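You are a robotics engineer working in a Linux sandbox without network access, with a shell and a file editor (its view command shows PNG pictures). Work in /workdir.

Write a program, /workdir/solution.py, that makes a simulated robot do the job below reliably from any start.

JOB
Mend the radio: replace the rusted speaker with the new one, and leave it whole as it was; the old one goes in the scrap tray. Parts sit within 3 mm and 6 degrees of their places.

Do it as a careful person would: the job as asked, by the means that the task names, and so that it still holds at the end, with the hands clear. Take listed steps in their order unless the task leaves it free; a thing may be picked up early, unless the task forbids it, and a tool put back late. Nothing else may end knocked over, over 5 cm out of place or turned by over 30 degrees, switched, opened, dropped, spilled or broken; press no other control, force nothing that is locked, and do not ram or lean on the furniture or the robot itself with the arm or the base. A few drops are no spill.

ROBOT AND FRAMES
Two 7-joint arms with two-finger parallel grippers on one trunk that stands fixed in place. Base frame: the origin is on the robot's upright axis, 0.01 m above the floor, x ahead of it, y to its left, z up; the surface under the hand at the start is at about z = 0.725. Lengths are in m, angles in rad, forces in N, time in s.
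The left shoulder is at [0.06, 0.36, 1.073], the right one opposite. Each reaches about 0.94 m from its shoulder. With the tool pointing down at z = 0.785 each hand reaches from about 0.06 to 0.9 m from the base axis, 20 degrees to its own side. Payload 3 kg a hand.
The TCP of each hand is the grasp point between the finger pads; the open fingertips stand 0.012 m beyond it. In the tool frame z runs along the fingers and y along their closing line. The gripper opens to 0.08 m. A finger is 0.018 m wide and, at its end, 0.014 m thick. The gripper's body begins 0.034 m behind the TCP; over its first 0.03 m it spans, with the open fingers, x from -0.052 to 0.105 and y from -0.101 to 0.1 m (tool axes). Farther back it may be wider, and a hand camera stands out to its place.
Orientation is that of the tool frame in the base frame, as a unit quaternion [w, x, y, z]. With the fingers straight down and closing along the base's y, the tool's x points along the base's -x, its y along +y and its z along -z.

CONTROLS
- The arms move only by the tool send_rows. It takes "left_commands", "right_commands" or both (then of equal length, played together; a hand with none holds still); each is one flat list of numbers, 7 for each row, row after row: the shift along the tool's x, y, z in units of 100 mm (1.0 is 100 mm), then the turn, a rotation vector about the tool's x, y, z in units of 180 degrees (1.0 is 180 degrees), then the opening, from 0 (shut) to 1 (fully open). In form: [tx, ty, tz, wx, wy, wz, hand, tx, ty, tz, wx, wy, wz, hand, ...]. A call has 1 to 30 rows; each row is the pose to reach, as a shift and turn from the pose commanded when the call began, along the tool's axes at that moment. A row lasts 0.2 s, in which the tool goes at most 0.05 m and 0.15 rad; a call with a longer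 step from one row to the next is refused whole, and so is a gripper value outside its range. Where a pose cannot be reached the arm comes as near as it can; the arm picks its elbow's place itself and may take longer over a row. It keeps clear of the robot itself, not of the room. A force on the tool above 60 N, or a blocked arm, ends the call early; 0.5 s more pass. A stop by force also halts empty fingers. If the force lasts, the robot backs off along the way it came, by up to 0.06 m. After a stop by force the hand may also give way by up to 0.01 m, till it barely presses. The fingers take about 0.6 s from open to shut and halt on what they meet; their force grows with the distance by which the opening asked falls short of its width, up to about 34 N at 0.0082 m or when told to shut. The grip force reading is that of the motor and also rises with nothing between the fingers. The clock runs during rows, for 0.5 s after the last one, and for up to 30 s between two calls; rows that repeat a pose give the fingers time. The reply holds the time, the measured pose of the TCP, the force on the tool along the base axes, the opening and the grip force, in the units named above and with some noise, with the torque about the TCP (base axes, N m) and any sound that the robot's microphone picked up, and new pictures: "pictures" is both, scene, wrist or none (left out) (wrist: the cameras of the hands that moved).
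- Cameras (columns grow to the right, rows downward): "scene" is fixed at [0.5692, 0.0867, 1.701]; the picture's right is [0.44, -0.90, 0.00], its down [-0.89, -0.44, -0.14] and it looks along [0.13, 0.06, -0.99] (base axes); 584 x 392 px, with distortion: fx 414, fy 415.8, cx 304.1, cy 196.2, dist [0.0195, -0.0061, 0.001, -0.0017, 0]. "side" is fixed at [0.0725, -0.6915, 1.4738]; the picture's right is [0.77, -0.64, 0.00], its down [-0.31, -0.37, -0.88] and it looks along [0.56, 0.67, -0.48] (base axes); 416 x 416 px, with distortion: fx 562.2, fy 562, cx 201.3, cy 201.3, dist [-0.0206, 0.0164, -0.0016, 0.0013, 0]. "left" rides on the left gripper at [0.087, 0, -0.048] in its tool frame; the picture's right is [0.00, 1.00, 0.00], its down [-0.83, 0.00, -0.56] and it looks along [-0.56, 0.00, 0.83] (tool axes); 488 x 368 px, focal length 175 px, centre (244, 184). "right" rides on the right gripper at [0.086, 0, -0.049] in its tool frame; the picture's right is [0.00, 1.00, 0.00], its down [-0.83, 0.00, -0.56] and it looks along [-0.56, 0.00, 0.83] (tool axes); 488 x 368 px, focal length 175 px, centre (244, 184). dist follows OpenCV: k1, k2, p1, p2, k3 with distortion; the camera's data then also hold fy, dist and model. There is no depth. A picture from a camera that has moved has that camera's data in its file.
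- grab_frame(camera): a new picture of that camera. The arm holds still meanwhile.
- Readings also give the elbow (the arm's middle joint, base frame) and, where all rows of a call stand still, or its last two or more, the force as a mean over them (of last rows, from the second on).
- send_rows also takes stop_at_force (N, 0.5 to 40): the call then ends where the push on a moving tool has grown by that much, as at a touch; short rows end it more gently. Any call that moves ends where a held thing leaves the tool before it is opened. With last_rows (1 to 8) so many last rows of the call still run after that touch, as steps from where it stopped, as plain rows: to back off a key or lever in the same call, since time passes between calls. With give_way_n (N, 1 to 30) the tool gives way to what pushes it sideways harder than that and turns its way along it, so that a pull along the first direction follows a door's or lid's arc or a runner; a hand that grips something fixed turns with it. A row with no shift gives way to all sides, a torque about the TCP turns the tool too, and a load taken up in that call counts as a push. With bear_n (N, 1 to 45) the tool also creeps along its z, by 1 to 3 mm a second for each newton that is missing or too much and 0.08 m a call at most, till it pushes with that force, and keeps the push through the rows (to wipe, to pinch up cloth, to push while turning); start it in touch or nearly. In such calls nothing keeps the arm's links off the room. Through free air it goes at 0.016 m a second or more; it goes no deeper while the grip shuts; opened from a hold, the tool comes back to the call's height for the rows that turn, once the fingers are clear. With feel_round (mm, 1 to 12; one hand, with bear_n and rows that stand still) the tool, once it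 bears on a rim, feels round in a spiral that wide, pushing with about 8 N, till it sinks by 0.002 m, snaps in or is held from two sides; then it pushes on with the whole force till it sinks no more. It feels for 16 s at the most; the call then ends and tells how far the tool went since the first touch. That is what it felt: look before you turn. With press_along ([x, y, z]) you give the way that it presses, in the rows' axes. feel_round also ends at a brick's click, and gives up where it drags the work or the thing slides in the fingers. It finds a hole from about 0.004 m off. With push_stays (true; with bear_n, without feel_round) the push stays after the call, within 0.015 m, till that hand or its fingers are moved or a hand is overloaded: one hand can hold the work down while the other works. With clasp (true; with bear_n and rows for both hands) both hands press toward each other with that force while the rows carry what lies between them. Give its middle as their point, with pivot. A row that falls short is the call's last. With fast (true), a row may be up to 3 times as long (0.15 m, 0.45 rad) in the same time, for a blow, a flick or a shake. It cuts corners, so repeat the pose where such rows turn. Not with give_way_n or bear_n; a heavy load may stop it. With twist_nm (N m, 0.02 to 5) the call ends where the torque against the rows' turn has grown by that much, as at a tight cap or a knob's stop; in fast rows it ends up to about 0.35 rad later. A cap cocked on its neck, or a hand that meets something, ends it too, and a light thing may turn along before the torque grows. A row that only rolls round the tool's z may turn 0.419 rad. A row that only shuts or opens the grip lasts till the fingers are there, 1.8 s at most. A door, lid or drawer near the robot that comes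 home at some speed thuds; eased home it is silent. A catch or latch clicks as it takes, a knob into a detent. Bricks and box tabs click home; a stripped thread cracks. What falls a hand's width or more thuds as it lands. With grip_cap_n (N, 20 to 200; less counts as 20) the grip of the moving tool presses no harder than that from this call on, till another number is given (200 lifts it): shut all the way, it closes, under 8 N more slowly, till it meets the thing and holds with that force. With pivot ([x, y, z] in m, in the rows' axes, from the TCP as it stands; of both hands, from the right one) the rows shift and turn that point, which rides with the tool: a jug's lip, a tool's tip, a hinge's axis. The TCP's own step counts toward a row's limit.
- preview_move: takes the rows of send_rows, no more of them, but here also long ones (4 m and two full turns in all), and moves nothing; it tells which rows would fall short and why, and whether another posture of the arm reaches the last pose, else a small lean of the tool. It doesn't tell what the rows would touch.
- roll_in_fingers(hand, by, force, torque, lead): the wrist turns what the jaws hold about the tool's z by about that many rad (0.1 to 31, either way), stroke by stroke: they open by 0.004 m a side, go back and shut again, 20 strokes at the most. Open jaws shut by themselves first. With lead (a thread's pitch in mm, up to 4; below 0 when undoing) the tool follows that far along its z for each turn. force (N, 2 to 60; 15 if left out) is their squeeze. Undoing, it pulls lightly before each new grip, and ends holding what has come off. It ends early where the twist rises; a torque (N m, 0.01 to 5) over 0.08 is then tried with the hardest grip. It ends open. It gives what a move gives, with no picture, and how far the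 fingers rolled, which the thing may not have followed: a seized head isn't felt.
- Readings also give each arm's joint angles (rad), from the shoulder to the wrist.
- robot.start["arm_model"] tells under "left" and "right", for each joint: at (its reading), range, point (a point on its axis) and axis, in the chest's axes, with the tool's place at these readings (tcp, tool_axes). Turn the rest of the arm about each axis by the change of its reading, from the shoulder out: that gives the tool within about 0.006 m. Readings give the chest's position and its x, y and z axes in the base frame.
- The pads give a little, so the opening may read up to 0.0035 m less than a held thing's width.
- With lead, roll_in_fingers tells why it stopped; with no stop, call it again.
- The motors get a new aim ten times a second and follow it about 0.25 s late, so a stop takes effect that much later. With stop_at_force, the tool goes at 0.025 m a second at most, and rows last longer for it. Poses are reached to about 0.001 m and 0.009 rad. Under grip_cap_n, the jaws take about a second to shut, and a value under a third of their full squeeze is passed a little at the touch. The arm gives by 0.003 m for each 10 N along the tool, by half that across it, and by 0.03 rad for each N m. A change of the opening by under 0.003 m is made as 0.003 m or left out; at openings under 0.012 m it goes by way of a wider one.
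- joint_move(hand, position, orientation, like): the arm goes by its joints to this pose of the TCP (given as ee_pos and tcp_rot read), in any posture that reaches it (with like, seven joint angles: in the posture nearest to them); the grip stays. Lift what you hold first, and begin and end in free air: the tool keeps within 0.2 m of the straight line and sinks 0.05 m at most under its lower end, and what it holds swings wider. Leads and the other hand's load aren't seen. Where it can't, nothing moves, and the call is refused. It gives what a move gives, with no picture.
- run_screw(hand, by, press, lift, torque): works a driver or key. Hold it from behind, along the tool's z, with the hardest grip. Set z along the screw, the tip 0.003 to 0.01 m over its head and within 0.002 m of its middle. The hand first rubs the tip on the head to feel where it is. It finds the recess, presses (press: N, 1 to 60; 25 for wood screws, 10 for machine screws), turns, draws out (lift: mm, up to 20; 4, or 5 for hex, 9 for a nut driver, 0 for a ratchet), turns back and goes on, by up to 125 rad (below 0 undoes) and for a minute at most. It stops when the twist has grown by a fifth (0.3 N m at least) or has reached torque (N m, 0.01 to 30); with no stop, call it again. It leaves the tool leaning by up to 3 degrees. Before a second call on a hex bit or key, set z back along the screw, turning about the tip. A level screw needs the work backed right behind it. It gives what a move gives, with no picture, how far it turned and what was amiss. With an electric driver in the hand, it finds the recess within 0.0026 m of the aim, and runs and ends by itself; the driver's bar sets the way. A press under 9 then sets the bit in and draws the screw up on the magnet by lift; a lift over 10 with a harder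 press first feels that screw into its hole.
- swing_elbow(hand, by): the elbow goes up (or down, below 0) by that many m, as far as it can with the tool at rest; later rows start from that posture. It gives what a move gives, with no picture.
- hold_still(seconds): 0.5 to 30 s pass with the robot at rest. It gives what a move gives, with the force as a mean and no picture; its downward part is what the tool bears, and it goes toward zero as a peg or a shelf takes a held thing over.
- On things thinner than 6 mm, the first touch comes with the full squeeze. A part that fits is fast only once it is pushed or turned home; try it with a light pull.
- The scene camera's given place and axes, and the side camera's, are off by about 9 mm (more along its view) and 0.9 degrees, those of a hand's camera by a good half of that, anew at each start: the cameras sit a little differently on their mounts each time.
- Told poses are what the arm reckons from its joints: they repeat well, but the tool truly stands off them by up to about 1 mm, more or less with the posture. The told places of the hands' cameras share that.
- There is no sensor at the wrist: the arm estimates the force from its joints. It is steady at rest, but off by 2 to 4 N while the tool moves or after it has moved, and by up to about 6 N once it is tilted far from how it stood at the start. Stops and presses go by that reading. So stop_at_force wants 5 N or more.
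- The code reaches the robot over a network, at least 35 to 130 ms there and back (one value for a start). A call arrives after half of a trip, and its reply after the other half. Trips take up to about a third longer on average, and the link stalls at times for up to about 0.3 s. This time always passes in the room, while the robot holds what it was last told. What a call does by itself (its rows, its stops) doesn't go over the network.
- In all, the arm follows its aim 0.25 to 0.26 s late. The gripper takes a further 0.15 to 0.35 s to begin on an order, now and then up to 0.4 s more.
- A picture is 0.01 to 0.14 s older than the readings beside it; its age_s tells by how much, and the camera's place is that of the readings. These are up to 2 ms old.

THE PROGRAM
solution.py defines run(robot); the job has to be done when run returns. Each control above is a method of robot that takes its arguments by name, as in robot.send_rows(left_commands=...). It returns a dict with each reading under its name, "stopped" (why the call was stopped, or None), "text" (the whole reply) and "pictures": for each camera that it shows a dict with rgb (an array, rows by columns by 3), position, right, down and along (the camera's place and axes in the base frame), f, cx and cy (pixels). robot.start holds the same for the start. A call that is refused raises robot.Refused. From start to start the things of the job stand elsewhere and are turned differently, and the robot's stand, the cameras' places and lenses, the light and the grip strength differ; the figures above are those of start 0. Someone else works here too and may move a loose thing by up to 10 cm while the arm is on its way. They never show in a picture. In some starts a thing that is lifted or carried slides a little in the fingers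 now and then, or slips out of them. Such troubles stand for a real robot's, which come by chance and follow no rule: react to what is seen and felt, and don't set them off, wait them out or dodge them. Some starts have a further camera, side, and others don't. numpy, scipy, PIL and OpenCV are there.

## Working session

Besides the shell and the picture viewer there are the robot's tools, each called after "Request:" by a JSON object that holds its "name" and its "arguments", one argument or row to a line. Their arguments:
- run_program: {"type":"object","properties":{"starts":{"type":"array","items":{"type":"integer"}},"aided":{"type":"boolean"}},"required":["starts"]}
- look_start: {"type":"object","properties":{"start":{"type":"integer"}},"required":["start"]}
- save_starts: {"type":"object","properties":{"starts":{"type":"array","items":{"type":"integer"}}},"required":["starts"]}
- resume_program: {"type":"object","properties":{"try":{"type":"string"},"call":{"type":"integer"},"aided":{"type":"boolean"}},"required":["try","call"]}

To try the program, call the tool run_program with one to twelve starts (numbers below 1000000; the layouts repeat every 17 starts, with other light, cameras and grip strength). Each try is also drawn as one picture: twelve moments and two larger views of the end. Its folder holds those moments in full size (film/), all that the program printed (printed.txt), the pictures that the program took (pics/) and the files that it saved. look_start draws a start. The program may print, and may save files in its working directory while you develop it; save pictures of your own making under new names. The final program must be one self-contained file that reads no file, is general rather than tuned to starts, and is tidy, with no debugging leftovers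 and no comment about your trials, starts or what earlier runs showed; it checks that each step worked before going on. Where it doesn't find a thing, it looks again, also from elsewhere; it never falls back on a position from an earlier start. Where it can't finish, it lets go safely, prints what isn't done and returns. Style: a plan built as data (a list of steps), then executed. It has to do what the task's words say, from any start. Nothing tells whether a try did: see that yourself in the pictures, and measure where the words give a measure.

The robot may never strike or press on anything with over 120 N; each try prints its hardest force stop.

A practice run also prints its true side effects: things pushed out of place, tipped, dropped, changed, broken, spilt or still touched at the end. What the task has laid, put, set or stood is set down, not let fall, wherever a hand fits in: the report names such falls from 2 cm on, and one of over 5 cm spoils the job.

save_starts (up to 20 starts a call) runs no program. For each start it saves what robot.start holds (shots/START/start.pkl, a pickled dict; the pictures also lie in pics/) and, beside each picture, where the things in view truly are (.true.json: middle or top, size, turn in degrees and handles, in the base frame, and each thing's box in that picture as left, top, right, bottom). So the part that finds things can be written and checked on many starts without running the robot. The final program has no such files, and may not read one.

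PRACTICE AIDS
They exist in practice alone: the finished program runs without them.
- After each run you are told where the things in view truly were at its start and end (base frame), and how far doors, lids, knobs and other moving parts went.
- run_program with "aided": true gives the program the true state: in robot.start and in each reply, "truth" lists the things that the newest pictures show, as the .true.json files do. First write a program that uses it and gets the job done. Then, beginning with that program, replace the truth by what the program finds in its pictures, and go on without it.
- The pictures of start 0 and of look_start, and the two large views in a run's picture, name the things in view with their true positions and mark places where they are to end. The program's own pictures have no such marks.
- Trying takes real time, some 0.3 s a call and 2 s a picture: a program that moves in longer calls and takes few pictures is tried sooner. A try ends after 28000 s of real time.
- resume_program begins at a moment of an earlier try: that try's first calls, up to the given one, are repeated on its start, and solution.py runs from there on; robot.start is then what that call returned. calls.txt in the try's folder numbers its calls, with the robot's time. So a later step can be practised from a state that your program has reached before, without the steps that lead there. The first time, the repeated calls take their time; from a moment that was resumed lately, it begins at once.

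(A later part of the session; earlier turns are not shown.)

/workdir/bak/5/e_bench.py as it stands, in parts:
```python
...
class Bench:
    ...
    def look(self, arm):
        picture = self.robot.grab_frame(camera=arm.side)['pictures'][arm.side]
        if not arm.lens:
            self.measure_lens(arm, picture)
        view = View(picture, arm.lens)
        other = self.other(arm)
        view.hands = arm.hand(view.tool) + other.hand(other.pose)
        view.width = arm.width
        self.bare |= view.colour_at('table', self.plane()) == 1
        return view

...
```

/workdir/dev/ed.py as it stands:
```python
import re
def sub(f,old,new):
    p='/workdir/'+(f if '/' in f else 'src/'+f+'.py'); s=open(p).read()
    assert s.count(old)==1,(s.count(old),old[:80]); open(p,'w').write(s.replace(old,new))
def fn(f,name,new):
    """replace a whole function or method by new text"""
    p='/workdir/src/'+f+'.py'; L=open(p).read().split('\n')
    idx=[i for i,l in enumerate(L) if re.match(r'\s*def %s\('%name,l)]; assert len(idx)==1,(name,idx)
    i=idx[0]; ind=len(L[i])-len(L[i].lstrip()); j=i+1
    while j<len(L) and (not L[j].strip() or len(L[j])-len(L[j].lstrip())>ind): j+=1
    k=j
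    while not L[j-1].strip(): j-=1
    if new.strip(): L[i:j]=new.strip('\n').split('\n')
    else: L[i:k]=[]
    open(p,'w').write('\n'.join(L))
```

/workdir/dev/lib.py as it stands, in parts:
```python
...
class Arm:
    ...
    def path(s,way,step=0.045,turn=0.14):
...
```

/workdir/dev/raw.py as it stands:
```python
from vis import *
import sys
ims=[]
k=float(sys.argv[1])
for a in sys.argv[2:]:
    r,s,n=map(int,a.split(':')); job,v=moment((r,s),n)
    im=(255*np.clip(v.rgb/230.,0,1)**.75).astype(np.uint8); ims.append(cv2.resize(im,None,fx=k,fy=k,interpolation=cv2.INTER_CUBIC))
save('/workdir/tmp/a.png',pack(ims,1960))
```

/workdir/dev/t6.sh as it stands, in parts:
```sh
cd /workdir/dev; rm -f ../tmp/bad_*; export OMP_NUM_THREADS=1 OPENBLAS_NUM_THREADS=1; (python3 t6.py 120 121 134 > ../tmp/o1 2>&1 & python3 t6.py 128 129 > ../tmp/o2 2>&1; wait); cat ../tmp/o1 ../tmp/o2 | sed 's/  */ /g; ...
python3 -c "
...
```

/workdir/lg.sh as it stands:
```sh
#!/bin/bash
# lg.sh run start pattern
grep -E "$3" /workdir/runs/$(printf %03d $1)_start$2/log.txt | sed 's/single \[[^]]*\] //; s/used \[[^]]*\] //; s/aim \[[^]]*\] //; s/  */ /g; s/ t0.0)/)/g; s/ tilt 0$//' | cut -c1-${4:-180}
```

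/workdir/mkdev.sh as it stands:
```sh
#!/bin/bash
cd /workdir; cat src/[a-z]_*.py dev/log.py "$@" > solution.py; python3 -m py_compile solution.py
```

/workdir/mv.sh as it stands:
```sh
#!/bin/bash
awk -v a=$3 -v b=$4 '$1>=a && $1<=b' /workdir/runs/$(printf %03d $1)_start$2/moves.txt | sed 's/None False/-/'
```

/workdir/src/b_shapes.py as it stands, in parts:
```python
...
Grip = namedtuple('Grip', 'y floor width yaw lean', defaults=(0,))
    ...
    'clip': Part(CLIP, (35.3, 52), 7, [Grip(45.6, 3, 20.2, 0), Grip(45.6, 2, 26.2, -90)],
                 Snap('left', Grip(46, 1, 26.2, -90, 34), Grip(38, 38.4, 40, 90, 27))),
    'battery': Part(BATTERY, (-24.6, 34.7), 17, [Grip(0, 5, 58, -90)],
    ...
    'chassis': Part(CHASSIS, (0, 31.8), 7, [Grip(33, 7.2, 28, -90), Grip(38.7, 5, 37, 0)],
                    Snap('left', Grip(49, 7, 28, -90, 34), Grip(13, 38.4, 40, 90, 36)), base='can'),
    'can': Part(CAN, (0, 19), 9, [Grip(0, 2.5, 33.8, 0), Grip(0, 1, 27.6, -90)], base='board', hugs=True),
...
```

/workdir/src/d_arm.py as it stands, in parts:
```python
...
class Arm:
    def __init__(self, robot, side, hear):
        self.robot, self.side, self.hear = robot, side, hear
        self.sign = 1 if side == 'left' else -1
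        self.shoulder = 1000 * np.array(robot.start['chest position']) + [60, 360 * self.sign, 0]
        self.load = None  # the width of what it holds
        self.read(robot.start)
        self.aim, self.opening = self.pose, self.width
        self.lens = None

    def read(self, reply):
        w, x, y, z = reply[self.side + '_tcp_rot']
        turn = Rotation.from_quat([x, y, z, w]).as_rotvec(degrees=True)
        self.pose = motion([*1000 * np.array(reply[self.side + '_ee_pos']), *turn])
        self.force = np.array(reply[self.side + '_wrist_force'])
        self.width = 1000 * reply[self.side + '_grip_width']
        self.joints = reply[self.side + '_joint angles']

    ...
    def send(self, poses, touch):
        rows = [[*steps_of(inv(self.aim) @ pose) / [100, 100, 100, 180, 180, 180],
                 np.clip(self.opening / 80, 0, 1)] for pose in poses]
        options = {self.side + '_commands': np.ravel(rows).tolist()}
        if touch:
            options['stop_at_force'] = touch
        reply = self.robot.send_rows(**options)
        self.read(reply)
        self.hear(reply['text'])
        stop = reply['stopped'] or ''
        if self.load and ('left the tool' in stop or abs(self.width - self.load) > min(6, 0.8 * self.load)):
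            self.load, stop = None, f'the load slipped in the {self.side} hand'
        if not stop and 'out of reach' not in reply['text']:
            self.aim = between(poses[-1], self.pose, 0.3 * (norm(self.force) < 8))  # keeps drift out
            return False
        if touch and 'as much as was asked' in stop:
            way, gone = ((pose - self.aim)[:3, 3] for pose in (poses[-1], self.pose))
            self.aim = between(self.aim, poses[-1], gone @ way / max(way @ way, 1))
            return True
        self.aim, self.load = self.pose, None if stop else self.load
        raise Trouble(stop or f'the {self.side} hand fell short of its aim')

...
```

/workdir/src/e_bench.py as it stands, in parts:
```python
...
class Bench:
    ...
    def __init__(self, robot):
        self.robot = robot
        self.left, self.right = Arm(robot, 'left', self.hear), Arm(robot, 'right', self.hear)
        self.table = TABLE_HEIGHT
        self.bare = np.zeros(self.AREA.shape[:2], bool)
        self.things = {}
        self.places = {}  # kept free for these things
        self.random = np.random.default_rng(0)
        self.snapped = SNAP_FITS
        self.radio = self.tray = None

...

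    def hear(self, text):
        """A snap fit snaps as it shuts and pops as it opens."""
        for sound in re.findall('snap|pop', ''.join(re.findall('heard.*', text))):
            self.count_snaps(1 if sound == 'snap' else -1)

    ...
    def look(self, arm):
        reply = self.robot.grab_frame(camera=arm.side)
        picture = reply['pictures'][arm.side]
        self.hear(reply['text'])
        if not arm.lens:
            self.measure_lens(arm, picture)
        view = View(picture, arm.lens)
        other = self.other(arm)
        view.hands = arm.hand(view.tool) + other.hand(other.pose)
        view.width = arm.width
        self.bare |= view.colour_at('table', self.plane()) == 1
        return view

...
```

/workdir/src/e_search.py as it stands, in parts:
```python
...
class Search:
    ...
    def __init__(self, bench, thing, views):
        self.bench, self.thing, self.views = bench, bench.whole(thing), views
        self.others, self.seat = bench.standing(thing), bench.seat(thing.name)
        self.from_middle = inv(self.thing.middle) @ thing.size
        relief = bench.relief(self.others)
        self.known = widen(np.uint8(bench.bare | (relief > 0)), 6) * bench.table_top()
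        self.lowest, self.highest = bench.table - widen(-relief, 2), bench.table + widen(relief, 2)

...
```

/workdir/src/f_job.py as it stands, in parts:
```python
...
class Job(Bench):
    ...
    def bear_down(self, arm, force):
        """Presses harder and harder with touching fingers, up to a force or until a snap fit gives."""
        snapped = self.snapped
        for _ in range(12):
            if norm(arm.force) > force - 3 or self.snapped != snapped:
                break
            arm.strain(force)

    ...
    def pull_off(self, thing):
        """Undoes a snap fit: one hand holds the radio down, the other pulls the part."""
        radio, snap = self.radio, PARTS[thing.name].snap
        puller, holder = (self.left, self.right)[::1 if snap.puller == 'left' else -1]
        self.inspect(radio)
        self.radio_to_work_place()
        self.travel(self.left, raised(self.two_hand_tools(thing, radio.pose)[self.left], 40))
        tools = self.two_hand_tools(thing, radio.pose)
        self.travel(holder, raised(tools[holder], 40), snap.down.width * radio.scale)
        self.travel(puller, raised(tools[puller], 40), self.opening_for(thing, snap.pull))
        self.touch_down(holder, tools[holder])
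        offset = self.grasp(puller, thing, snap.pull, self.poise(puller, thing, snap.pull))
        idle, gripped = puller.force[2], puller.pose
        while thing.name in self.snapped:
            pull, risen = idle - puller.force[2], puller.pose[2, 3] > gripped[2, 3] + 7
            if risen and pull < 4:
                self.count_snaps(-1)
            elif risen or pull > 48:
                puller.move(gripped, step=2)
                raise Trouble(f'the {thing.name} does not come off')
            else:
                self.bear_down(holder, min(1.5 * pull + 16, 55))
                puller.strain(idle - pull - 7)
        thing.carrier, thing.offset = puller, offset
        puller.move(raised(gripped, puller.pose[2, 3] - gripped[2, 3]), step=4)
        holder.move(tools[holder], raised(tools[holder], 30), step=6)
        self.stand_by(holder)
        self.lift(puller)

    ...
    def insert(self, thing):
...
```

```bash
cd /workdir && for s in 126 127 130; do ./lg.sh 39 $s 'INJECT|lie.*ring|PINCH.*ring' 100 | sed 's/alt.*//' | head -13; done; ./mv.sh 39 130 242 245 | cut -c1-130;./mv.sh 39 130 252 255 | cut -c1-130; ./mv.sh 39 126 281 284 | cut -c1-130; cd dev; python3 raw.py 2 39:126:58 39:130:48 39:127:45 39:127:65 && python3 -c "
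import cv2; a=cv2.imread('/workdir/tmp/a.png'); h,w=a.shape[0]//2,a.shape[1]//2
import numpy as np
cv2.imwrite('/workdir/tmp/a.png',np.hstack([cv2.resize(a[y+250:y+490,x+330:x+650],None,fx=1.4,fy=1.4) for y in (0,h) for x in (0,w)]))"
```

```text
 207 INJECT can -21 -49
 270 INJECT ring -27 -9
 280 lie v50 ring True c0.72 e0.96 g0.24 tilt 168 at [ 8. 7. 10.] 
 290 lie v53 ring True c0.72 e0.92 g0.27 tilt 180 at [-1. 2. 12.] 
 300 lie v56 ring True c0.58 e0.88 g0.25 tilt 171 at [ 3. 11. 10.] 
 310 lie v59 ring True c0.49 e0.81 g0.21 tilt 180 at [ 2. 24. 9.] 
 320 lie v62 ring True c0.55 e0.89 g0.21 tilt 171 at [ 1. 25. 9.] 
 331 lie v65 ring True c0.54 e0.84 g0.27 tilt 171 at [-4. 11. 9.] 
 341 lie v68 ring True c0.65 e0.91 g0.27 tilt 171 at [-4. 2. 10.] 
 351 lie v71 ring True c0.65 e0.91 g0.26 tilt 172 at [-4. 2. 9.] 
 361 lie v74 ring True c0.54 e0.84 g0.26 tilt 171 at [-5. 2. 9.] 
 371 lie v77 ring True c0.62 e0.88 g0.27 tilt 172 at [-2. 2. 9.] 
 397 lie v87 ring True c0.65 e0.91 g0.26 tilt 170 at [-4. 2. 9.] 
 146 INJECT can -18 6
 201 INJECT ring -9 -29
 211 lie v44 ring True c0.54 e0.97 g0.17 tilt 90 at [-24. -17. 27.] 
 212 PINCH left ring cost 26 (665.3 121.9 782.2 y-2.7) w30.1 o44.1 d9.0
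 224 lie v47 ring True c0.57 e0.96 g0.13 tilt 97 at [-22. -17. 27.] 
 225 PINCH left ring cost 28 (666.9 122.1 782.9 y-2.8 t0.2) w30.1 o44.1 d9.0
 254 lie v57 ring True c0.50 e0.98 g0.14 tilt 90 at [-24. -17. 27.] 
 255 PINCH left ring cost 29 (665.0 122.6 782.5 y-4.0) w30.1 o39.1 d9.0
 268 lie v60 ring True c0.69 e1.00 g0.18 tilt 166 at [-7. 11. 11.] 
 278 lie v63 ring True c0.76 e1.00 g0.21 tilt 167 at [-1. 9. 11.] 
 288 lie v66 ring True c0.89 e1.00 g0.32 tilt 180 at [-2. 22. 12.] 
 298 lie v69 ring True c0.90 e1.00 g0.33 tilt 180 at [-1. 26. 12.] 
 308 lie v72 ring True c0.90 e1.00 g0.32 tilt 180 at [ 0. 22. 13.] 
 179 INJECT can -15 4
 231 INJECT ring 3 -17
 241 lie v47 ring True c0.66 e0.90 g0.15 tilt 10 at [ 7. -2. 10.] 
 251 lie v50 ring True c0.64 e0.88 g0.15 tilt 9 at [ 6. -3. 10.] 
 261 lie v53 ring True c0.68 e0.90 g0.15 tilt 9 at [ 6. -2. 9.] 
 271 lie v56 ring True c0.69 e0.90 g0.16 tilt 9 at [ 7. -2. 10.] 
 281 lie v59 ring True c0.57 e0.88 g0.10 tilt 9 at [ 7. -3. 10.] 
 292 lie v62 ring True c0.70 e0.90 g0.17 tilt 8 at [ 7. -3. 10.] 
 302 lie v65 ring True c0.60 e0.86 g0.17 tilt 9 at [ 8. -3. 10.] 
 312 lie v68 ring True c0.65 e0.87 g0.18 tilt 8 at [ 8. -3. 10.] 
 322 lie v71 ring True c0.64 e0.88 g0.16 tilt 9 at [ 8. -3. 10.] 
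 332 lie v74 ring True c0.66 e0.89 g0.16 tilt 8 at [ 8. -2. 10.] 
 358 lie v84 ring True c0.66 e0.88 g0.17 tilt 9 at [ 8. -2. 10.] 
242 left travel 10 - aim (659.8 152.5 819.1 y0.0 t0.1) pose (659.7 152.7 819.2 y0.1 t0.3) F -0 -1 2.3 w 0.0 j 0.0 0.6 0.3
243 left advance 12 6 True aim (659.8 152.4 769.2 y0.0 t0.1) pose (660.3 152.2 769.2 y0.1 t0.3) F 1 -1 2.0 w 0.0 j 0.1 0.8 0.3
244 left drag_free 9 18 False aim (651.8 172.3 768.2 y0.1 t0.1) pose (651.9 172.2 768.8 y0.1 t0.3) F 1 -2 3.9 w 0.0 j 0.0 0.7 0.3
245 left rise 8 - aim (651.8 172.5 827.9 y0.1 t0.2) pose (651.8 172.8 827.4 y0.1 t0.3) F 1 1 0.3 w 0.0 j -0.0 0.6 0.3
252 left travel 16 - aim (648.6 189.4 817.3 y-45.0 t0.1) pose (648.6 189.5 817.4 y-45.0 t0.4) F -0 1 0.1 w 0.0 j -0.1 0.6 0.4
253 left advance 13 6 True aim (648.5 189.5 766.7 y-45.0 t0.1) pose (649.1 188.7 766.7 y-45.0 t0.4) F 0 0 2.2 w 0.0 j -0.1 0.7 0.4
254 left drag_free 7 18 False aim (644.5 205.3 765.9 y-45.0 t0.2) pose (644.4 205.0 766.9 y-45.0 t0.3) F 0 -2 3.5 w 0.0 j -0.1 0.7
255 left rise 8 - aim (644.4 205.4 825.8 y-45.0 t0.2) pose (644.3 205.7 825.7 y-44.9 t0.4) F 1 -0 0.3 w 0.0 j -0.2 0.6 0.4
281 left travel 10 - aim (681.2 128.2 821.3 y-0.0 t0.1) pose (681.5 128.2 821.5 y-0.0 t0.2) F -0 -0 -0.3 w 0.0 j 0.1 0.7 0.2
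282 left advance 13 6 True aim (681.2 128.2 771.4 y-0.0 t0.1) pose (681.7 128.2 771.4 y-0.0 t0.2) F 0 -0 -0.3 w 0.0 j 0.2 0.8 0.2
283 left drag_free 6 18 False aim (673.2 116.2 770.4 y-0.0 t0.1) pose (673.2 116.3 771.2 y-0.0 t0.3) F 0 0 1.9 w 0.0 j 0.2 0.8 0.2
284 left rise 8 - aim (673.2 116.1 830.4 y-0.0 t0.2) pose (673.1 115.7 830.3 y-0.0 t0.2) F 1 -0 -0.9 w 0.0 j 0.2 0.7 0.2
```

View /workdir/tmp/a.png

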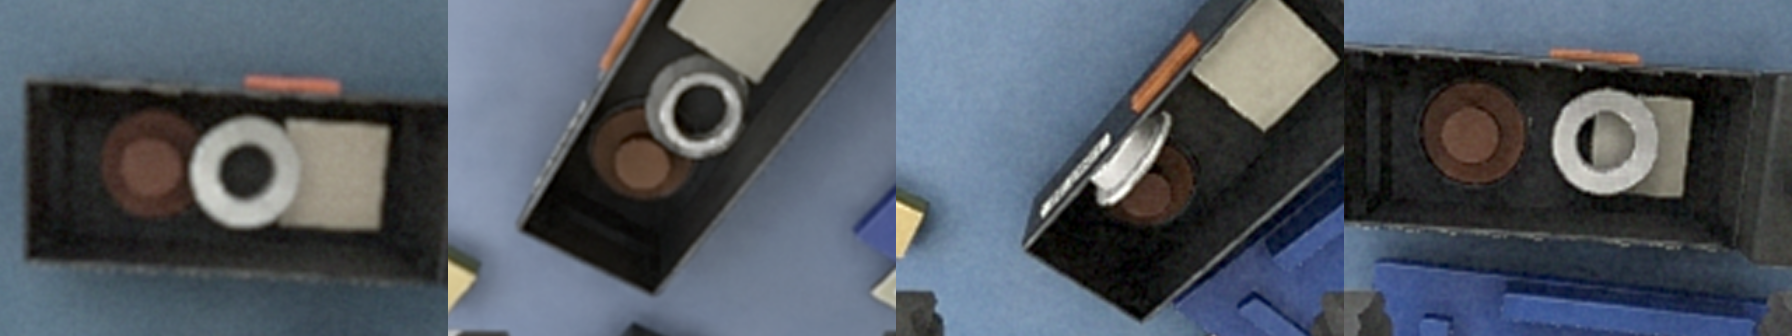

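```bash
cd /workdir && cat > tmp/e.py <<'E'
import sys; sys.path.insert(0,'/workdir/dev')
from ed import *
sub('b_shapes','Grip(38, 38.4, 40, 90, 27)','Grip(38, 38.4, 48, 90, 27)')
sub('b_shapes','Grip(13, 38.4, 40, 90, 36)','Grip(13, 38.4, 48, 90, 36)')
sub('d_arm','''    def __init__(self, robot, side, hear):
        self.robot, self.side, self.hear = robot, side, hear''','''    def __init__(self, robot, side, note):
        self.robot, self.side, self.note = robot, side, note''')
sub('d_arm','''        self.read(reply)
        self.hear(reply['text'])
''','''        self.note(reply)
''')
sub('e_bench',"Arm(robot, 'left', self.hear), Arm(robot, 'right', self.hear)","Arm(robot, 'left', self.note), Arm(robot, 'right', self.note)")
sub('e_bench','''    def hear(self, text):
        """A snap fit snaps as it shuts and pops as it opens."""
        for sound in re.findall('snap|pop', ''.join(re.findall('heard.*', text))):''','''    def note(self, reply):
        """Takes in the readings and the sounds: a snap fit snaps as it shuts and pops as it opens."""
        self.left.read(reply)
        self.right.read(reply)
        for sound in re.findall('snap|pop', ''.join(re.findall('heard.*', reply['text']))):''')
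sub('e_bench','''        reply = self.robot.grab_frame(camera=arm.side)
        picture = reply['pictures'][arm.side]
        self.hear(reply['text'])
''','''        picture = self.robot.grab_frame(camera=arm.side)['pictures'][arm.side]
''')
sub('f_job','''        """Presses harder and harder with touching fingers, up to a force or until a snap fit gives."""''','''        """Brings the push of touching fingers to a force, unless a snap fit gives before."""''')
sub('f_job',"if norm(arm.force) > force - 3 or self.snapped != snapped:","if abs(norm(arm.force) - force) < 3 or self.snapped != snapped:")
sub('f_job',"min(1.5 * pull + 16, 55)","min(1.5 * pull + 16, 53)")
E
python3 tmp/e.py; grep -h "heard" runs/03*/log.txt | sed 's/.*text: //' | sed 's/[0-9.]\+/N/g' | cut -c1-160 | sort | uniq -c | sort -rn | head; grep -B1 -h "heard.*\(snap\|pop\)" runs/03[5-9]*/calls.txt | head; head -3 runs/039_start124/calls.txt | cut -c1-200;  grep -l "bear_down left 48.6" runs/*/log.txt
```

```text
     81 ['heard: pop']
     31 ['heard: snap']
     22  N  bear_down left N heard: snap
      6 ['heard: thud']
      1 ['heard: pop', 'stopped in row N (right hand): the held thing left the tool; the commanded pose is now the measured one']
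1 3.9 s send_rows
2 4.0 s grab_frame
3 4.6 s grab_frame
runs/026_start108/log.txt
```

```bash
cd /workdir && rm -rf bak/7 && cp -r src bak/7 && ./mkdev.sh && wc -l src/*.py solution.py && cat src/f_job.py
```

```text
   217 src/a_geom.py
   105 src/b_shapes.py
   277 src/c_vision.py
   130 src/d_arm.py
   399 src/e_bench.py
   163 src/e_search.py
    68 src/e_spinch.py
   702 src/f_job.py
  2168 solution.py
  4229 total
# ---------------------------------------------------------------- the job

WRIST = 125  # how far the tool may yaw either way
NUDGES = [(0, 0), (0, 0), (0, 0), (1, 0), (-1, 0), (0, 1), (0, -1), (2, 0), (-2, 0),
          (1, 1), (-1, -1), (1, -1), (-1, 1)]

Hold = namedtuple('Hold', 'arm tool width')  # the tool's pose in the frame of a thing's place


def tool_for(thing, grip, pose=None):
    """The tool's pose for a grip on a thing, as it lies or at another pose."""
    height = grip.floor * thing.scale + 1 + fingertip_depth(grip.lean)
    place = thing.pose if pose is None else pose
    return place @ at(0, grip.y * thing.scale, height) @ pointing_down(grip.yaw, grip.lean)


def hold_for(arm, thing, grip):
    return Hold(arm, tool_for(thing, grip, np.eye(4)), grip.width * thing.scale)


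def laid(thing, most=1):
    """The pose in which a held thing meets a floor: as nearly upright as the hand allows, or less."""
    tool = inv(thing.offset)
    hand = hand_points(thing.carrier.width + 20)
    for share in np.linspace(most, 0, 16):
        pose = between(swing(tool[:3, 2] + 1e-6, (0, 0, -1)), np.eye(4), share)
        pose = at(*-(pose @ thing.middle)[:2, 3] + thing.middle[:2, 3]) @ pose
        lowest = thing.moved_to(pose).points[:, 2].min()
        under = lowest - (carry(pose @ tool, hand)[:, 2] - 4 * (hand[:, 2] < -30)).min()
        if under < 9:
            break
    return raised(pose, max(under, 0) - lowest)


class Job(Bench):
    def __init__(self, robot):
        super().__init__(robot)
        self.first_views = []
        self.misses = Counter()

    # -- choosing places and grips

    def grips_of(self, thing):
        return [RADIO_GRIP] if thing is self.radio else PARTS[thing.name].grips

    def clash(self, tool, opening, obstacles):
        """How much of a hand would be among the obstacles."""
        points = carry(tool, hand_points(opening))
        heights = obstacles[self.cells(points)]
        return np.maximum(self.table + heights + 4 * (heights > 0) - points[:, 2], 0).sum()

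    def free_places(self, thing, holds, near, spare, margin, ignore=(), turn=0):
        """Poses on bare table, nearest first, at which these holds on a thing have the reach and the room."""
        obstacles = self.obstacles(thing, *ignore)
        room = np.minimum(self.room(obstacles == 0), self.room(self.table_top()) - 25)
        yaw = yaw_of(self.things['holder'].pose) + turn
        wrist = wrap(yaw + yaw_of(holds[0].tool))
        yaw += np.clip(wrist, -WRIST, WRIST) - wrist
        footprint = thing.moved_to(at(yaw=yaw)).points[:, :2]
        spots = self.AREA[::2, ::2][room[::2, ::2] > margin]
        spots = spots[room[self.cells(spots[:, None] + footprint)].min(1) > margin]
        obstacles = widen(obstacles, 1)
        for x, y in spots[np.argsort(norm(spots - near, axis=1))]:
            pose = at(x, y, self.table, yaw)
            if all(arm.spare_reach(pose @ tool) > spare and not self.clash(pose @ tool, width + 20, obstacles)
                   for arm, tool, width in holds):
                yield pose

    def best_place(self, thing, holds, near, ignore=(), turns=(0,)):
        """A free place, well within reach and with room round it if there is one."""
        return next((place for turn in turns for spare, margin in ((70, 24), (45, 22), (25, 20), (12, 10))
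                     for place in self.free_places(thing, holds, near, spare, margin, ignore, turn)), None)

    def choose_grip(self, thing):
        """An arm and a grip for a thing: the left hand's plain grip, if that has the reach and the room."""
        if thing.carrier:
            return self.left, self.grips_of(thing)[0]
        turns = sorted(range(-90, 91, 15), key=abs) if thing.shape.round else (0, 180, -180)
        leans = (0,) if thing is self.radio else (0, 10, -10, 17, -20, 22, 27)
        obstacles, options = self.obstacles(thing), []
        for lean, arm, turn, grip in itertools.product(leans, (self.left, self.right), turns, self.grips_of(thing)):
            grip = grip._replace(yaw=grip.yaw + turn, lean=lean)
            tool = tool_for(thing, grip)
            spare = arm.spare_reach(tool)
            if spare > 3 and abs(yaw_of(thing.pose) + grip.yaw) < WRIST:
                cost = 2 * self.clash(tool, self.opening_for(thing, grip), obstacles) + max(0, 18 - spare)
                options.append((cost, arm, grip))
        if not options:
            raise Trouble(f'no hand can get at the {thing.name}')
        return min(options, key=lambda option: option[0])[1:]

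    def opening_for(self, thing, grip):
        width = grip.width * thing.scale
        if thing.shape.round and thing.carrier is self.radio:
            return width / 2 + LEDGE_DISTANCE * thing.scale - 14
        return width + 15

    # -- handling

    def locate(self, thing, view):
        """Updates a resting thing, and the radio if it lies in that; tells whether it was near its place."""
        outer, before = thing.carrier or thing, thing.pose
        if not self.track(outer, view):
            self.lose(outer, f'the {outer.name} is not where it was')
        if apart(before, thing.pose)[0] > 15:
            return False
        if thing.carrier and thing.name not in self.snapped and not self.track(thing, view, 3):
            self.lose(thing, f'the {thing.name} is not in its seat')
        return True

    def still_there(self, thing, view):
        others = self.others(thing) + view.hands
        return quality(refine(view, thing, others, thing.pose, (0.7, 0.7, 0.3, 0, 0, 0.5))) > 0.8

    def inspect(self, thing):
        middle = (thing.pose @ at(z=thing.shape.high[2] / 2))[:3, 3]
        if thing.carrier:
            middle = (self.radio.pose @ at(0, 5, 35))[:3, 3]
        return self.locate(thing, self.look_at(self.left, middle, 140, yaw_of(self.radio.pose), 82))

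    def poise(self, arm, thing, grip):
        """Brings the open fingertips to just above a thing."""
        side = (0, 0.7, -0.7)[self.misses['grasp', thing.name] % 3]
        depth = (thing.shape.high[2] - grip.floor) * thing.scale + 3
        goal = raised(tool_for(thing, grip), depth) @ at(y=side)
        arm.move(raised(goal, arm.aim[2, 3] - goal[2, 3]))
        if arm.move(goal, step=5, touch=9):
            self.lose(thing, f'the hand met something above the {thing.name}')
        arm.settle(goal, 0.5 if thing.shape.round and thing.carrier else 0.9)
        return depth

    def grasp(self, arm, thing, grip, depth):
        """Lowers the poised fingers round a thing and shuts them; gives its pose in the tool's frame."""
        goal = tool_for(thing, grip)
        thing.touch()
        if arm.rise(-depth, step=3, touch=7):
            if arm.pose[2, 3] > goal[2, 3] + 2.5:
                self.misses['grasp', thing.name] += 1
                self.lose(thing, f'a finger met something beside the {thing.name}')
            arm.rise(0.7)
        if not arm.shut_on(grip.width * thing.scale, 2.5):
            self.lose(thing, f'the fingers missed the {thing.name}')
        thing.askew, thing.fallen = arm is self.right or grip != self.grips_of(thing)[0], False
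        x, _, z, _, pitch, _ = steps_of(inv(arm.pose) @ goal)
        return motion([x, 0, z, 0, pitch, 0]) @ inv(tool_for(thing, grip, np.eye(4)))

    def lift(self, arm):
        """Draws a held thing straight up, clear of what it lay in."""
        load = carry(inv(arm.pose), self.held_by(arm).points)
        height = self.clearing(arm.pose, load, self.relief(self.standing()))
        arm.rise(max(height - arm.pose[2, 3], 8), step=5, rest=1)

    def pick_up(self, thing):
        for _ in range(4):
            if thing.shape.round:
                thing.put(at(*thing.pose[:3, 3], yaw_of(self.radio.pose)), thing.carrier)
            arm, grip = self.choose_grip(thing)
            self.stand_by(self.other(arm))
            self.travel(arm, raised(tool_for(thing, grip), 70), self.opening_for(thing, grip))
            if not self.locate(thing, self.look(arm)):
                continue
            depth = self.poise(arm, thing, grip)
            if self.still_there(thing.carrier or thing, self.look(arm)):
                thing.carrier, thing.offset = arm, self.grasp(arm, thing, grip, depth)
                return self.lift(arm)
        raise Trouble(f'the {thing.name} keeps moving')

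    def fetch(self, thing):
        """Gets a thing squarely into the left hand's plain grip, laying it down in between if need be."""
        for _ in range(4):
            if not isinstance(thing.carrier, Arm):
                self.pick_up(thing)
            if not thing.askew:
                return
            self.park(thing)
        raise Trouble(f'the {thing.name} cannot be gripped squarely')

    def let_go(self, arm, pose, carrier=None):
        thing = self.held_by(arm)
        thing.put(pose, carrier)
        thing.touch()
        arm.open_to(self.opening_for(thing, self.grips_of(thing)[0]) if carrier else arm.width + 16)
        arm.advance(-45, step=8)

    def set_down(self, thing, place, lie):
        """Puts a held thing down on the table or the tray's floor; gives a picture of it."""
        arm, offset, width = thing.carrier, thing.offset, thing.carrier.width
        goal = place @ lie @ inv(offset)
        self.travel(arm, raised(goal, HEADROOM + 4))
        arm.rise(-HEADROOM - 11, step=4, touch=7)
        early = arm.pose[2, 3] > goal[2, 3] + 7
        self.let_go(arm, at(*(arm.pose - goal)[:2, 3]) @ place)
        view = self.look(arm)
        if not self.still_there(thing, view) and arm.shut_on(width, 2):
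            thing.carrier, thing.offset, thing.askew = arm, offset, True
            raise Trouble(f'the {thing.name} clings to a finger')
        if early:
            self.bare[self.cells(thing.points)] = False
            self.lose(thing, f'the {thing.name} came to rest too high')
        return view

    def park(self, thing):
        """Lays a held thing upright on the table where the left hand can take it again."""
        near = self.places.get(thing.name, thing.pose)[:2, 3]
        if tilt_of(thing.offset) < 180 - FROM_BELOW:
            self.hand_over(thing)
        arm, lie = thing.carrier, laid(thing)
        holds = [Hold(arm, lie @ inv(thing.offset), arm.width), hold_for(self.left, thing, self.grips_of(thing)[0])]
        place = self.best_place(thing, holds, near, turns=(0, 45, -45, 90, -90, 135, -135, 180))
        if place is None:
            raise Trouble(f'there is no room for the {thing.name}')
        view = self.set_down(thing, place, lie)
        if tilt_of(lie) > 5:
            self.inspect(thing)
        else:
            self.locate(thing, view)

    def lower_into(self, thing, place, entry, pitch=0):
        """Lowers a held thing between its guides, one end first with a pitch; tells whether it got down."""
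        arm = thing.carrier
        nudge = np.multiply(NUDGES[self.misses['fit', thing.name] % len(NUDGES)], 0.9)
        goal = place @ inv(thing.offset) @ at(*nudge)
        start = raised(goal, entry + 3) @ motion([0, 0, 0, 0, pitch, 0])
        arm.move(raised(start, 8))
        if not arm.move(start, step=4, touch=7):
            arm.settle(start, 0.5)
            arm.move(raised(goal, -1), step=2.5, touch=7)
        self.radio.touch()
        gap = (thing.points - thing.moved_to(place).points)[:, 2].max()
        if gap < (2 if thing is self.radio else 2.7) or thing.name in self.snapped:
            return True
        self.misses['fit', thing.name] += 1
        arm.rise(entry + 10, step=5)
        return False

    def bear_down(self, arm, force):
        """Brings the push of touching fingers to a force, unless a snap fit gives before."""
        snapped = self.snapped
        for _ in range(12):
            if abs(norm(arm.force) - force) < 3 or self.snapped != snapped:
                break
            arm.strain(force)

    def touch_down(self, arm, goal):
        """Sets the fingertips on a surface at about the goal."""
        if not arm.move(raised(goal, 8), step=5, touch=9):
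            arm.settle(raised(goal, 8), 1)
        if not arm.rise(-18, step=3, touch=7) or abs(arm.pose[2, 3] - goal[2, 3]) > 4:
            raise Trouble('the radio is not as high as it should be there')

    def pull_off(self, thing):
        """Undoes a snap fit: one hand holds the radio down, the other pulls the part."""
        radio, snap = self.radio, PARTS[thing.name].snap
        puller, holder = (self.left, self.right)[::1 if snap.puller == 'left' else -1]
        self.inspect(radio)
        self.radio_to_work_place()
        self.travel(self.left, raised(self.two_hand_tools(thing, radio.pose)[self.left], 40))
        tools = self.two_hand_tools(thing, radio.pose)
        self.travel(holder, raised(tools[holder], 40), snap.down.width * radio.scale)
        self.travel(puller, raised(tools[puller], 40), self.opening_for(thing, snap.pull))
        self.touch_down(holder, tools[holder])
        offset = self.grasp(puller, thing, snap.pull, self.poise(puller, thing, snap.pull))
        idle, gripped = puller.force[2], puller.pose
        while thing.name in self.snapped:
            pull, risen = idle - puller.force[2], puller.pose[2, 3] > gripped[2, 3] + 7
            if risen and pull < 4:
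                self.count_snaps(-1)
            elif risen or pull > 48:
                puller.move(gripped, step=2)
                raise Trouble(f'the {thing.name} does not come off')
            else:
                self.bear_down(holder, min(1.5 * pull + 16, 53))
                puller.strain(idle - pull - 7)
        thing.carrier, thing.offset = puller, offset
        puller.move(raised(gripped, puller.pose[2, 3] - gripped[2, 3]), step=4)
        holder.move(tools[holder], raised(tools[holder], 30), step=6)
        self.stand_by(holder)
        self.lift(puller)

    def two_hand_tools(self, thing, pose):
        """Where each hand goes to pull a part off the radio at that pose."""
        snap = PARTS[thing.name].snap
        puller, holder = (self.left, self.right)[::1 if snap.puller == 'left' else -1]
        gap = (PARTS[thing.name].home[0] + snap.pull.y - snap.down.y) * (1 - thing.scale)
        return {puller: tool_for(thing, snap.pull, pose @ self.home(thing.name)),
                holder: tool_for(self.radio, snap.down, pose @ at(y=-gap))}

    def press_home(self, thing):
        """Presses a part that rests on its catch until it snaps in."""
        arm, part = self.left, PARTS[thing.name]
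        y = 0 if thing.name != 'clip' else part.grips[0].y
        top = 1e3 - cast(np.array([0, y, 1e3]), np.array([[0, 0, -1]]), [Thing(part.shape, np.eye(4))])[0][0]
        goal = tool_for(thing, Grip(y, top, 0, -90, 0))
        self.travel(arm, raised(goal, 40), 0)
        self.touch_down(arm, goal)
< truncated lines 307-366 >
...       pressing = raised(arm.aim, -1.3)
        arm.move(pressing, shift @ pressing, step=3, touch=18)
        arm.rise(60, step=8)
        self.radio.touch()

    def make_room(self, thing):
        """Takes away a part that lies against a thing, or lifts it out on one; failing that, drags it free."""
        near = widen(self.relief([thing]), 4) > 0
        for other in self.others(thing):
            bears_it = other.carrier and other.radius > 2 * thing.radius
            loose = not (other.carrier or other.lost or self.scrapped(other))
            if other.name in PARTS and (bears_it or loose) and near[self.cells(other.points)].any():
                lie = inv(other.pose) @ thing.pose
                self.pick_up(other)
                self.park(other)
                return thing.put(other.pose @ lie if bears_it else thing.pose)
        self.drag_free(thing)

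    def hand_over(self, thing):
        """Rights a thing that is held upside down by passing it to the other hand."""
        giver = thing.carrier
        taker, held = self.other(giver), inv(thing.offset)
        meeting = at(*self.radio.pose[:2, 3], self.table + 190)
        facing = {arm: meeting @ motion([0, 0, 0, -90 * arm.sign, 0, 0]) for arm in (giver, taker)}

        def cost(option):
            pinch, pose = option
            return pinch.cost + 0.2 * max(apart(facing[arm] @ pointing_down(), pose @ tool)[1]
                                          for arm, tool in ((giver, held), (taker, pinch.tool)))

        ways = pinches(thing.moved_to(np.eye(4)), giver.hand(held), -100)[:30]
        if not ways:
            raise Trouble(f'the {thing.name} cannot be handed over')
        poses = facing[taker] @ lattice(None, None, None, None, None, (180, 15))
        pinch, pose = min(itertools.product(ways, poses), key=cost)
        pinch = pinch._replace(tool=pose @ pinch.tool)
        self.clear_hands()
        giver.move(pose @ held @ at(z=-100), pose @ held, step=30)
        giver.settle(pose @ held, 0.7)
        taker.move(pinch.tool @ at(z=-140), pinch.tool @ at(z=-35), opening=pinch.opening)
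        try:
            self.close_on(taker, thing, pinch)
            giver.open_to(giver.width + 16)
        finally:
            giver.advance(-140, step=15)
        self.clear_hands()

    def scrapped(self, thing):
        points = carry(inv(self.tray.pose), thing.points)
        return (thing.name == 'old speaker' and not thing.carrier and points[:, 2].mean() < TRAY_RIM
                and np.all(np.abs(points[:, :2]) < self.tray.shape.high[:2]))

    def rests_well(self, thing):
        """Tells whether a thing that was found lies upright on the table or in its seat, and notes that."""
        seat = self.seat(thing.name)
        x, y, z, *_ = steps_of(inv(seat) @ thing.pose)
        turn = 0 if thing.shape.round else wrap(yaw_of(thing.pose) - yaw_of(seat))
        lowest, highest = np.sort(carry(thing.frame, thing.shape.corner * (1, 1, 0))[:, 2])[[0, -1]]
        if highest - lowest < 2.5 and np.all(np.abs([x, y, z, turn]) < (2.2, 2.2, 3, 3)):
            thing.put(level(thing.pose, seat[2, 3]), None if thing is self.radio else self.radio)
        elif thing.pose[2, 2] > 0 and highest < self.table + 4:
            thing.put(level(thing.pose, self.table))
        else:
            return False
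        return True

    def retrieve(self, thing, overviews=()):
        """Finds a lost thing and, unless it rests well, takes it as it lies and lays it on the table."""
        for _ in range(5):
            self.find(thing, overviews)
            way, overviews = None if self.rests_well(thing) else self.choose_pinch(thing), ()
            if self.rests_well(thing) or self.scrapped(thing) and not (way and thing.fallen):
                thing.lost = False
                return
            if not way:
                self.make_room(thing)
                continue
            arm, pinch = way
            self.misses['pinch', thing.name] += 1
            thing.fallen = False
            self.stand_by(self.other(arm))
            self.travel(arm, pinch.tool @ at(z=-55), pinch.opening)
            self.close_on(arm, thing, pinch)
            self.lift(arm)
            if thing.name == 'old speaker':
                return
            thing.lost = True
            self.park(thing)
        raise Trouble(f'no hand can get at the {thing.name}')

    def gather(self):
        """Gets back whatever is lost, with empty hands."""
        for thing in self.things.values():
            if thing.lost:
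                self.empty_hands()
                if thing is self.tray:
                    self.find_tray(self.lookouts(thing.pose[:2, 3]))
                else:
                    self.retrieve(thing)

    def take_stock(self):
        """Looks whether the radio and the parts on the table still lie where they were left."""
        self.empty_hands()
        self.clear_hands()
        for name in ('radio', *PARTS):
            thing = self.things.get(name)
            if thing and not (thing.carrier or thing.lost or self.scrapped(thing)):
                with suppress(Trouble):
                    self.inspect(thing)

    def empty_hands(self):
        for arm in (self.left, self.right):
            if self.held_by(arm):
                self.park(self.held_by(arm))

    # -- the steps of the plan

    def survey(self):
        """Finds the radio, the tray, the new speaker and the free parts of the table."""
        self.stand_by(self.right)
        self.look(self.left)
        self.look(self.right)
        self.things = {}
        views = list(self.lookouts())
        self.measure_table()
        self.things['radio'] = self.radio = radio = self.find_radio(views)
        self.first_views = self.measure_radio([(-70, 62), (0, 60), (0, 88)])
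        self.things['holder'] = Thing(HOLDER, radio.pose, radio.scale, 'holder')
        self.find_tray(views)
        for name, part in PARTS.items():
            self.things[name] = Thing(part.shape, self.home(name), radio.scale, name)
            self.things[name].carrier = radio
        self.things['new speaker'].put(at(z=self.table))
        self.retrieve(self.things['new speaker'], views)

    def choose_places(self):
        """Keeps a place for the radio where both hands reach it, and one for the battery."""
        radio, battery, speaker = (self.things[name] for name in ('radio', 'battery', 'new speaker'))
        on_radio = [hold_for(self.right, radio, PARTS[name].snap.down) for name in ('clip', 'chassis')]
        on_radio.append(hold_for(self.left, radio, RADIO_GRIP))
        on_battery = [hold_for(self.right, battery, PARTS['battery'].snap.pull),
                      hold_for(self.left, battery, PARTS['battery'].grips[0])]
        spots = self.free_places(radio, on_radio, radio.pose[:2, 3], 45, 28, [speaker])
        for place, ignore in itertools.product(itertools.islice(spots, 0, 40, 4), ([], [speaker])):
            self.places = {'radio': place}
            beside = self.best_place(battery, on_battery, place[:2, 3], ignore)
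            if beside is not None:
                self.places['battery'] = beside
                return
        raise Trouble('there is no room to work on the table')

    def make_handy(self, name):
        """Moves a loose part that is in the way, or that the left hand can't take plainly."""
        thing = self.things[name]
        if not thing.carrier:
            crowded = widen(self.obstacles(thing), 3)[self.cells(thing.points)].any()
            kept, self.places = self.places, {}
            arm, grip = self.choose_grip(thing)
            try:
                if crowded or arm is self.right or grip.lean:
                    self.pick_up(thing)
            finally:
                self.places = kept
        if thing.carrier:
            self.park(thing)

    def radio_to_work_place(self):
        radio = self.radio
        if not radio.carrier and max(apart(radio.pose, self.places['radio'])) > 20:
            self.pick_up(radio)
        if radio.carrier:
            self.locate(radio, self.set_down(radio, self.places['radio'], laid(radio)))

    def measure_again(self):
        """Views of the radio from all sides give a better size for it and its parts."""
        radio, holder = self.radio, self.things['holder']
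        self.measure_radio([(-90, 60), (0, 88), (0, 50), (70, 62)])
        for name in PARTS:
            thing = self.things[name]
            thing.scale, thing.sightings = radio.scale, []
            if thing.carrier:
                thing.offset = self.home(name)
        at_first = radio.moved_to(holder.pose)
        for view in self.first_views:
            self.track(at_first, view, 3)
        holder.scale = radio.scale
        holder.put(at_first.pose)

    def take_out(self, name):
        thing = self.things[name]
        if name in self.snapped:
            self.pull_off(thing)
        elif thing.carrier is self.radio:
            self.pick_up(thing)
        self.make_handy(name)
        self.places.pop(name, None)

    def scrap(self, name):
        thing, arm = self.things[name], self.left
        if not self.scrapped(thing):
            if thing.carrier is not arm:
                self.fetch(thing)
            lie = laid(thing, most=0)
            floor = at(*self.tray.pose[:2, 3], self.table + TRAY_FLOOR, -yaw_of(lie @ inv(thing.offset)))
            self.travel(arm, raised(floor, TRAY_RIM + 10) @ lie @ inv(thing.offset))
            self.check_tray(self.look(arm))
            view = self.set_down(thing, floor, lie)
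            self.check_tray(view)
            self.locate(thing, view)
        if not self.scrapped(thing):
            self.lose(thing, f'the {name} is not in the tray')

    def insert(self, thing):
        part, radio, arm = PARTS[thing.name], self.radio, self.left
        for tries in range(1, 7):
            self.fetch(thing)
            height = max((62 - part.home[1]) * radio.scale, 20) + 6
            self.travel(arm, raised(self.seat(thing.name), height) @ inv(thing.offset))
            view = self.look(arm)
            self.track_held(arm, view)
            if self.locate(radio, view) and not thing.askew:
                if part.hugs and tries > 1:
                    self.things[part.base].sightings = []
                    self.track(self.things[part.base], view, 2)
                if self.lower_into(thing, self.seat(thing.name), part.entry * radio.scale):
                    return self.let_go(arm, self.seat(thing.name), radio)
                thing.askew = tries % 2 == 0
        if part.base:
            self.things[part.base].lost = True
        raise Trouble(f'the {thing.name} does not go in')

    def put_in(self, name):
        thing, part = self.things[name], PARTS[name]
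        if part.base:
            self.put_in(part.base)
        if thing.carrier is not self.radio or thing.fallen:
            self.insert(thing)
            if not (self.inspect(thing) or self.inspect(thing)):
                raise Trouble('the radio keeps moving')
        if part.snap and name not in self.snapped:
            self.press_home(thing)
            if name not in self.snapped:
                self.pick_up(thing)
                raise Trouble(f'the {name} does not snap in')
        if part.snap:
            thing.offset = self.home(name)

    def radio_to_holder(self):
        radio, arm, place = self.radio, self.left, self.things['holder'].pose
        for tries in range(1, 7):
            if not radio.carrier and max(apart(radio.pose, place)) < 3:
                return
            self.fetch(radio)
            self.travel(arm, raised(place, 14 + HEADROOM) @ inv(radio.offset))
            self.track_held(arm, self.look(arm))
            if radio.askew:
                continue
            if self.lower_into(radio, place, 14 * radio.scale + 1, pitch=-4):
                self.let_go(arm, place)
                self.inspect(radio)
            radio.askew = tries % 2 == 0
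        raise Trouble('the radio does not go into its holder')

    def clear_hands(self):
        for arm in (self.right, self.left):
            self.stand_by(arm)

    def release(self, arm):
        """Lowers whatever is between the shut fingers until it rests, and leaves it there."""
        if arm.opening == 0 and arm.width > 1:
            arm.open_to(0)
        if arm.opening == 0 and arm.width > 1:
            arm.rise(self.table - arm.aim[2, 3], step=5, touch=7)
            arm.open_to(arm.width + 8)

    def let_go_of_all(self):
        for arm in (self.left, self.right):
            self.release(arm)

    def recover(self):
        """After trouble: notes what has left the fingers, and gets the hands without a load clear."""
        free = [arm for arm in (self.left, self.right) if not (arm.load and self.held_by(arm))]
        for name, thing in self.things.items():
            if name in self.snapped:
                free += [thing.carrier] * (isinstance(thing.carrier, Arm) and thing.carrier not in free)
                thing.put(self.radio.pose @ self.home(name), self.radio)
                thing.lost = thing.fallen = False
            elif thing.carrier in free:
                thing.put(thing.pose)
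                thing.lost = thing.fallen = True
                self.radio.touch()
        for arm in free:
            self.release(arm)
        for arm in free:
            if arm.aim[2, 3] < self.table + 120:
                arm.rise(min(self.table + 120 - arm.aim[2, 3], 80), step=10)


STACK = ['clip', 'battery', 'chassis', 'can', 'board', 'ring']
PLAN = [
    (Job.survey,),
    (Job.choose_places,),
    (Job.make_handy, 'new speaker'),
    (Job.radio_to_work_place,),
    (Job.measure_again,),
    *[(Job.take_out, name) for name in STACK],
    (Job.scrap, 'old speaker'),
    (Job.put_in, 'new speaker'),
    *[(Job.put_in, name) for name in reversed(STACK)],
    (Job.radio_to_holder,),
    (Job.clear_hands,),
]


def describe(step):
    return ' '.join([step[0].__name__.replace('_', ' '), *step[1:]])


def attempt(job, step, tries=10):
    """Does a step, mending what goes wrong on the way; tells whether that worked."""
    for count in range(tries):
        try:
            if count:
                job.recover()
                if count % 3 == 0:
                    job.take_stock()
                job.gather()
            step[0](job, *step[1:])
            return True
        except (Trouble, job.robot.Refused) as trouble:
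            print(f'{describe(step)}: {trouble}')
    return False


def give_up(job):
    for action in (job.recover, job.empty_hands, job.recover, job.let_go_of_all, job.clear_hands):
        with suppress(Trouble, job.robot.Refused):
            action()


def run(robot):
    job = Job(robot)
    for index, step in enumerate(PLAN):
        if not attempt(job, step):
            give_up(job)
            print('Not done: ' + ', '.join(map(describe, PLAN[index:])))
            return
    print('The radio is mended.')
```

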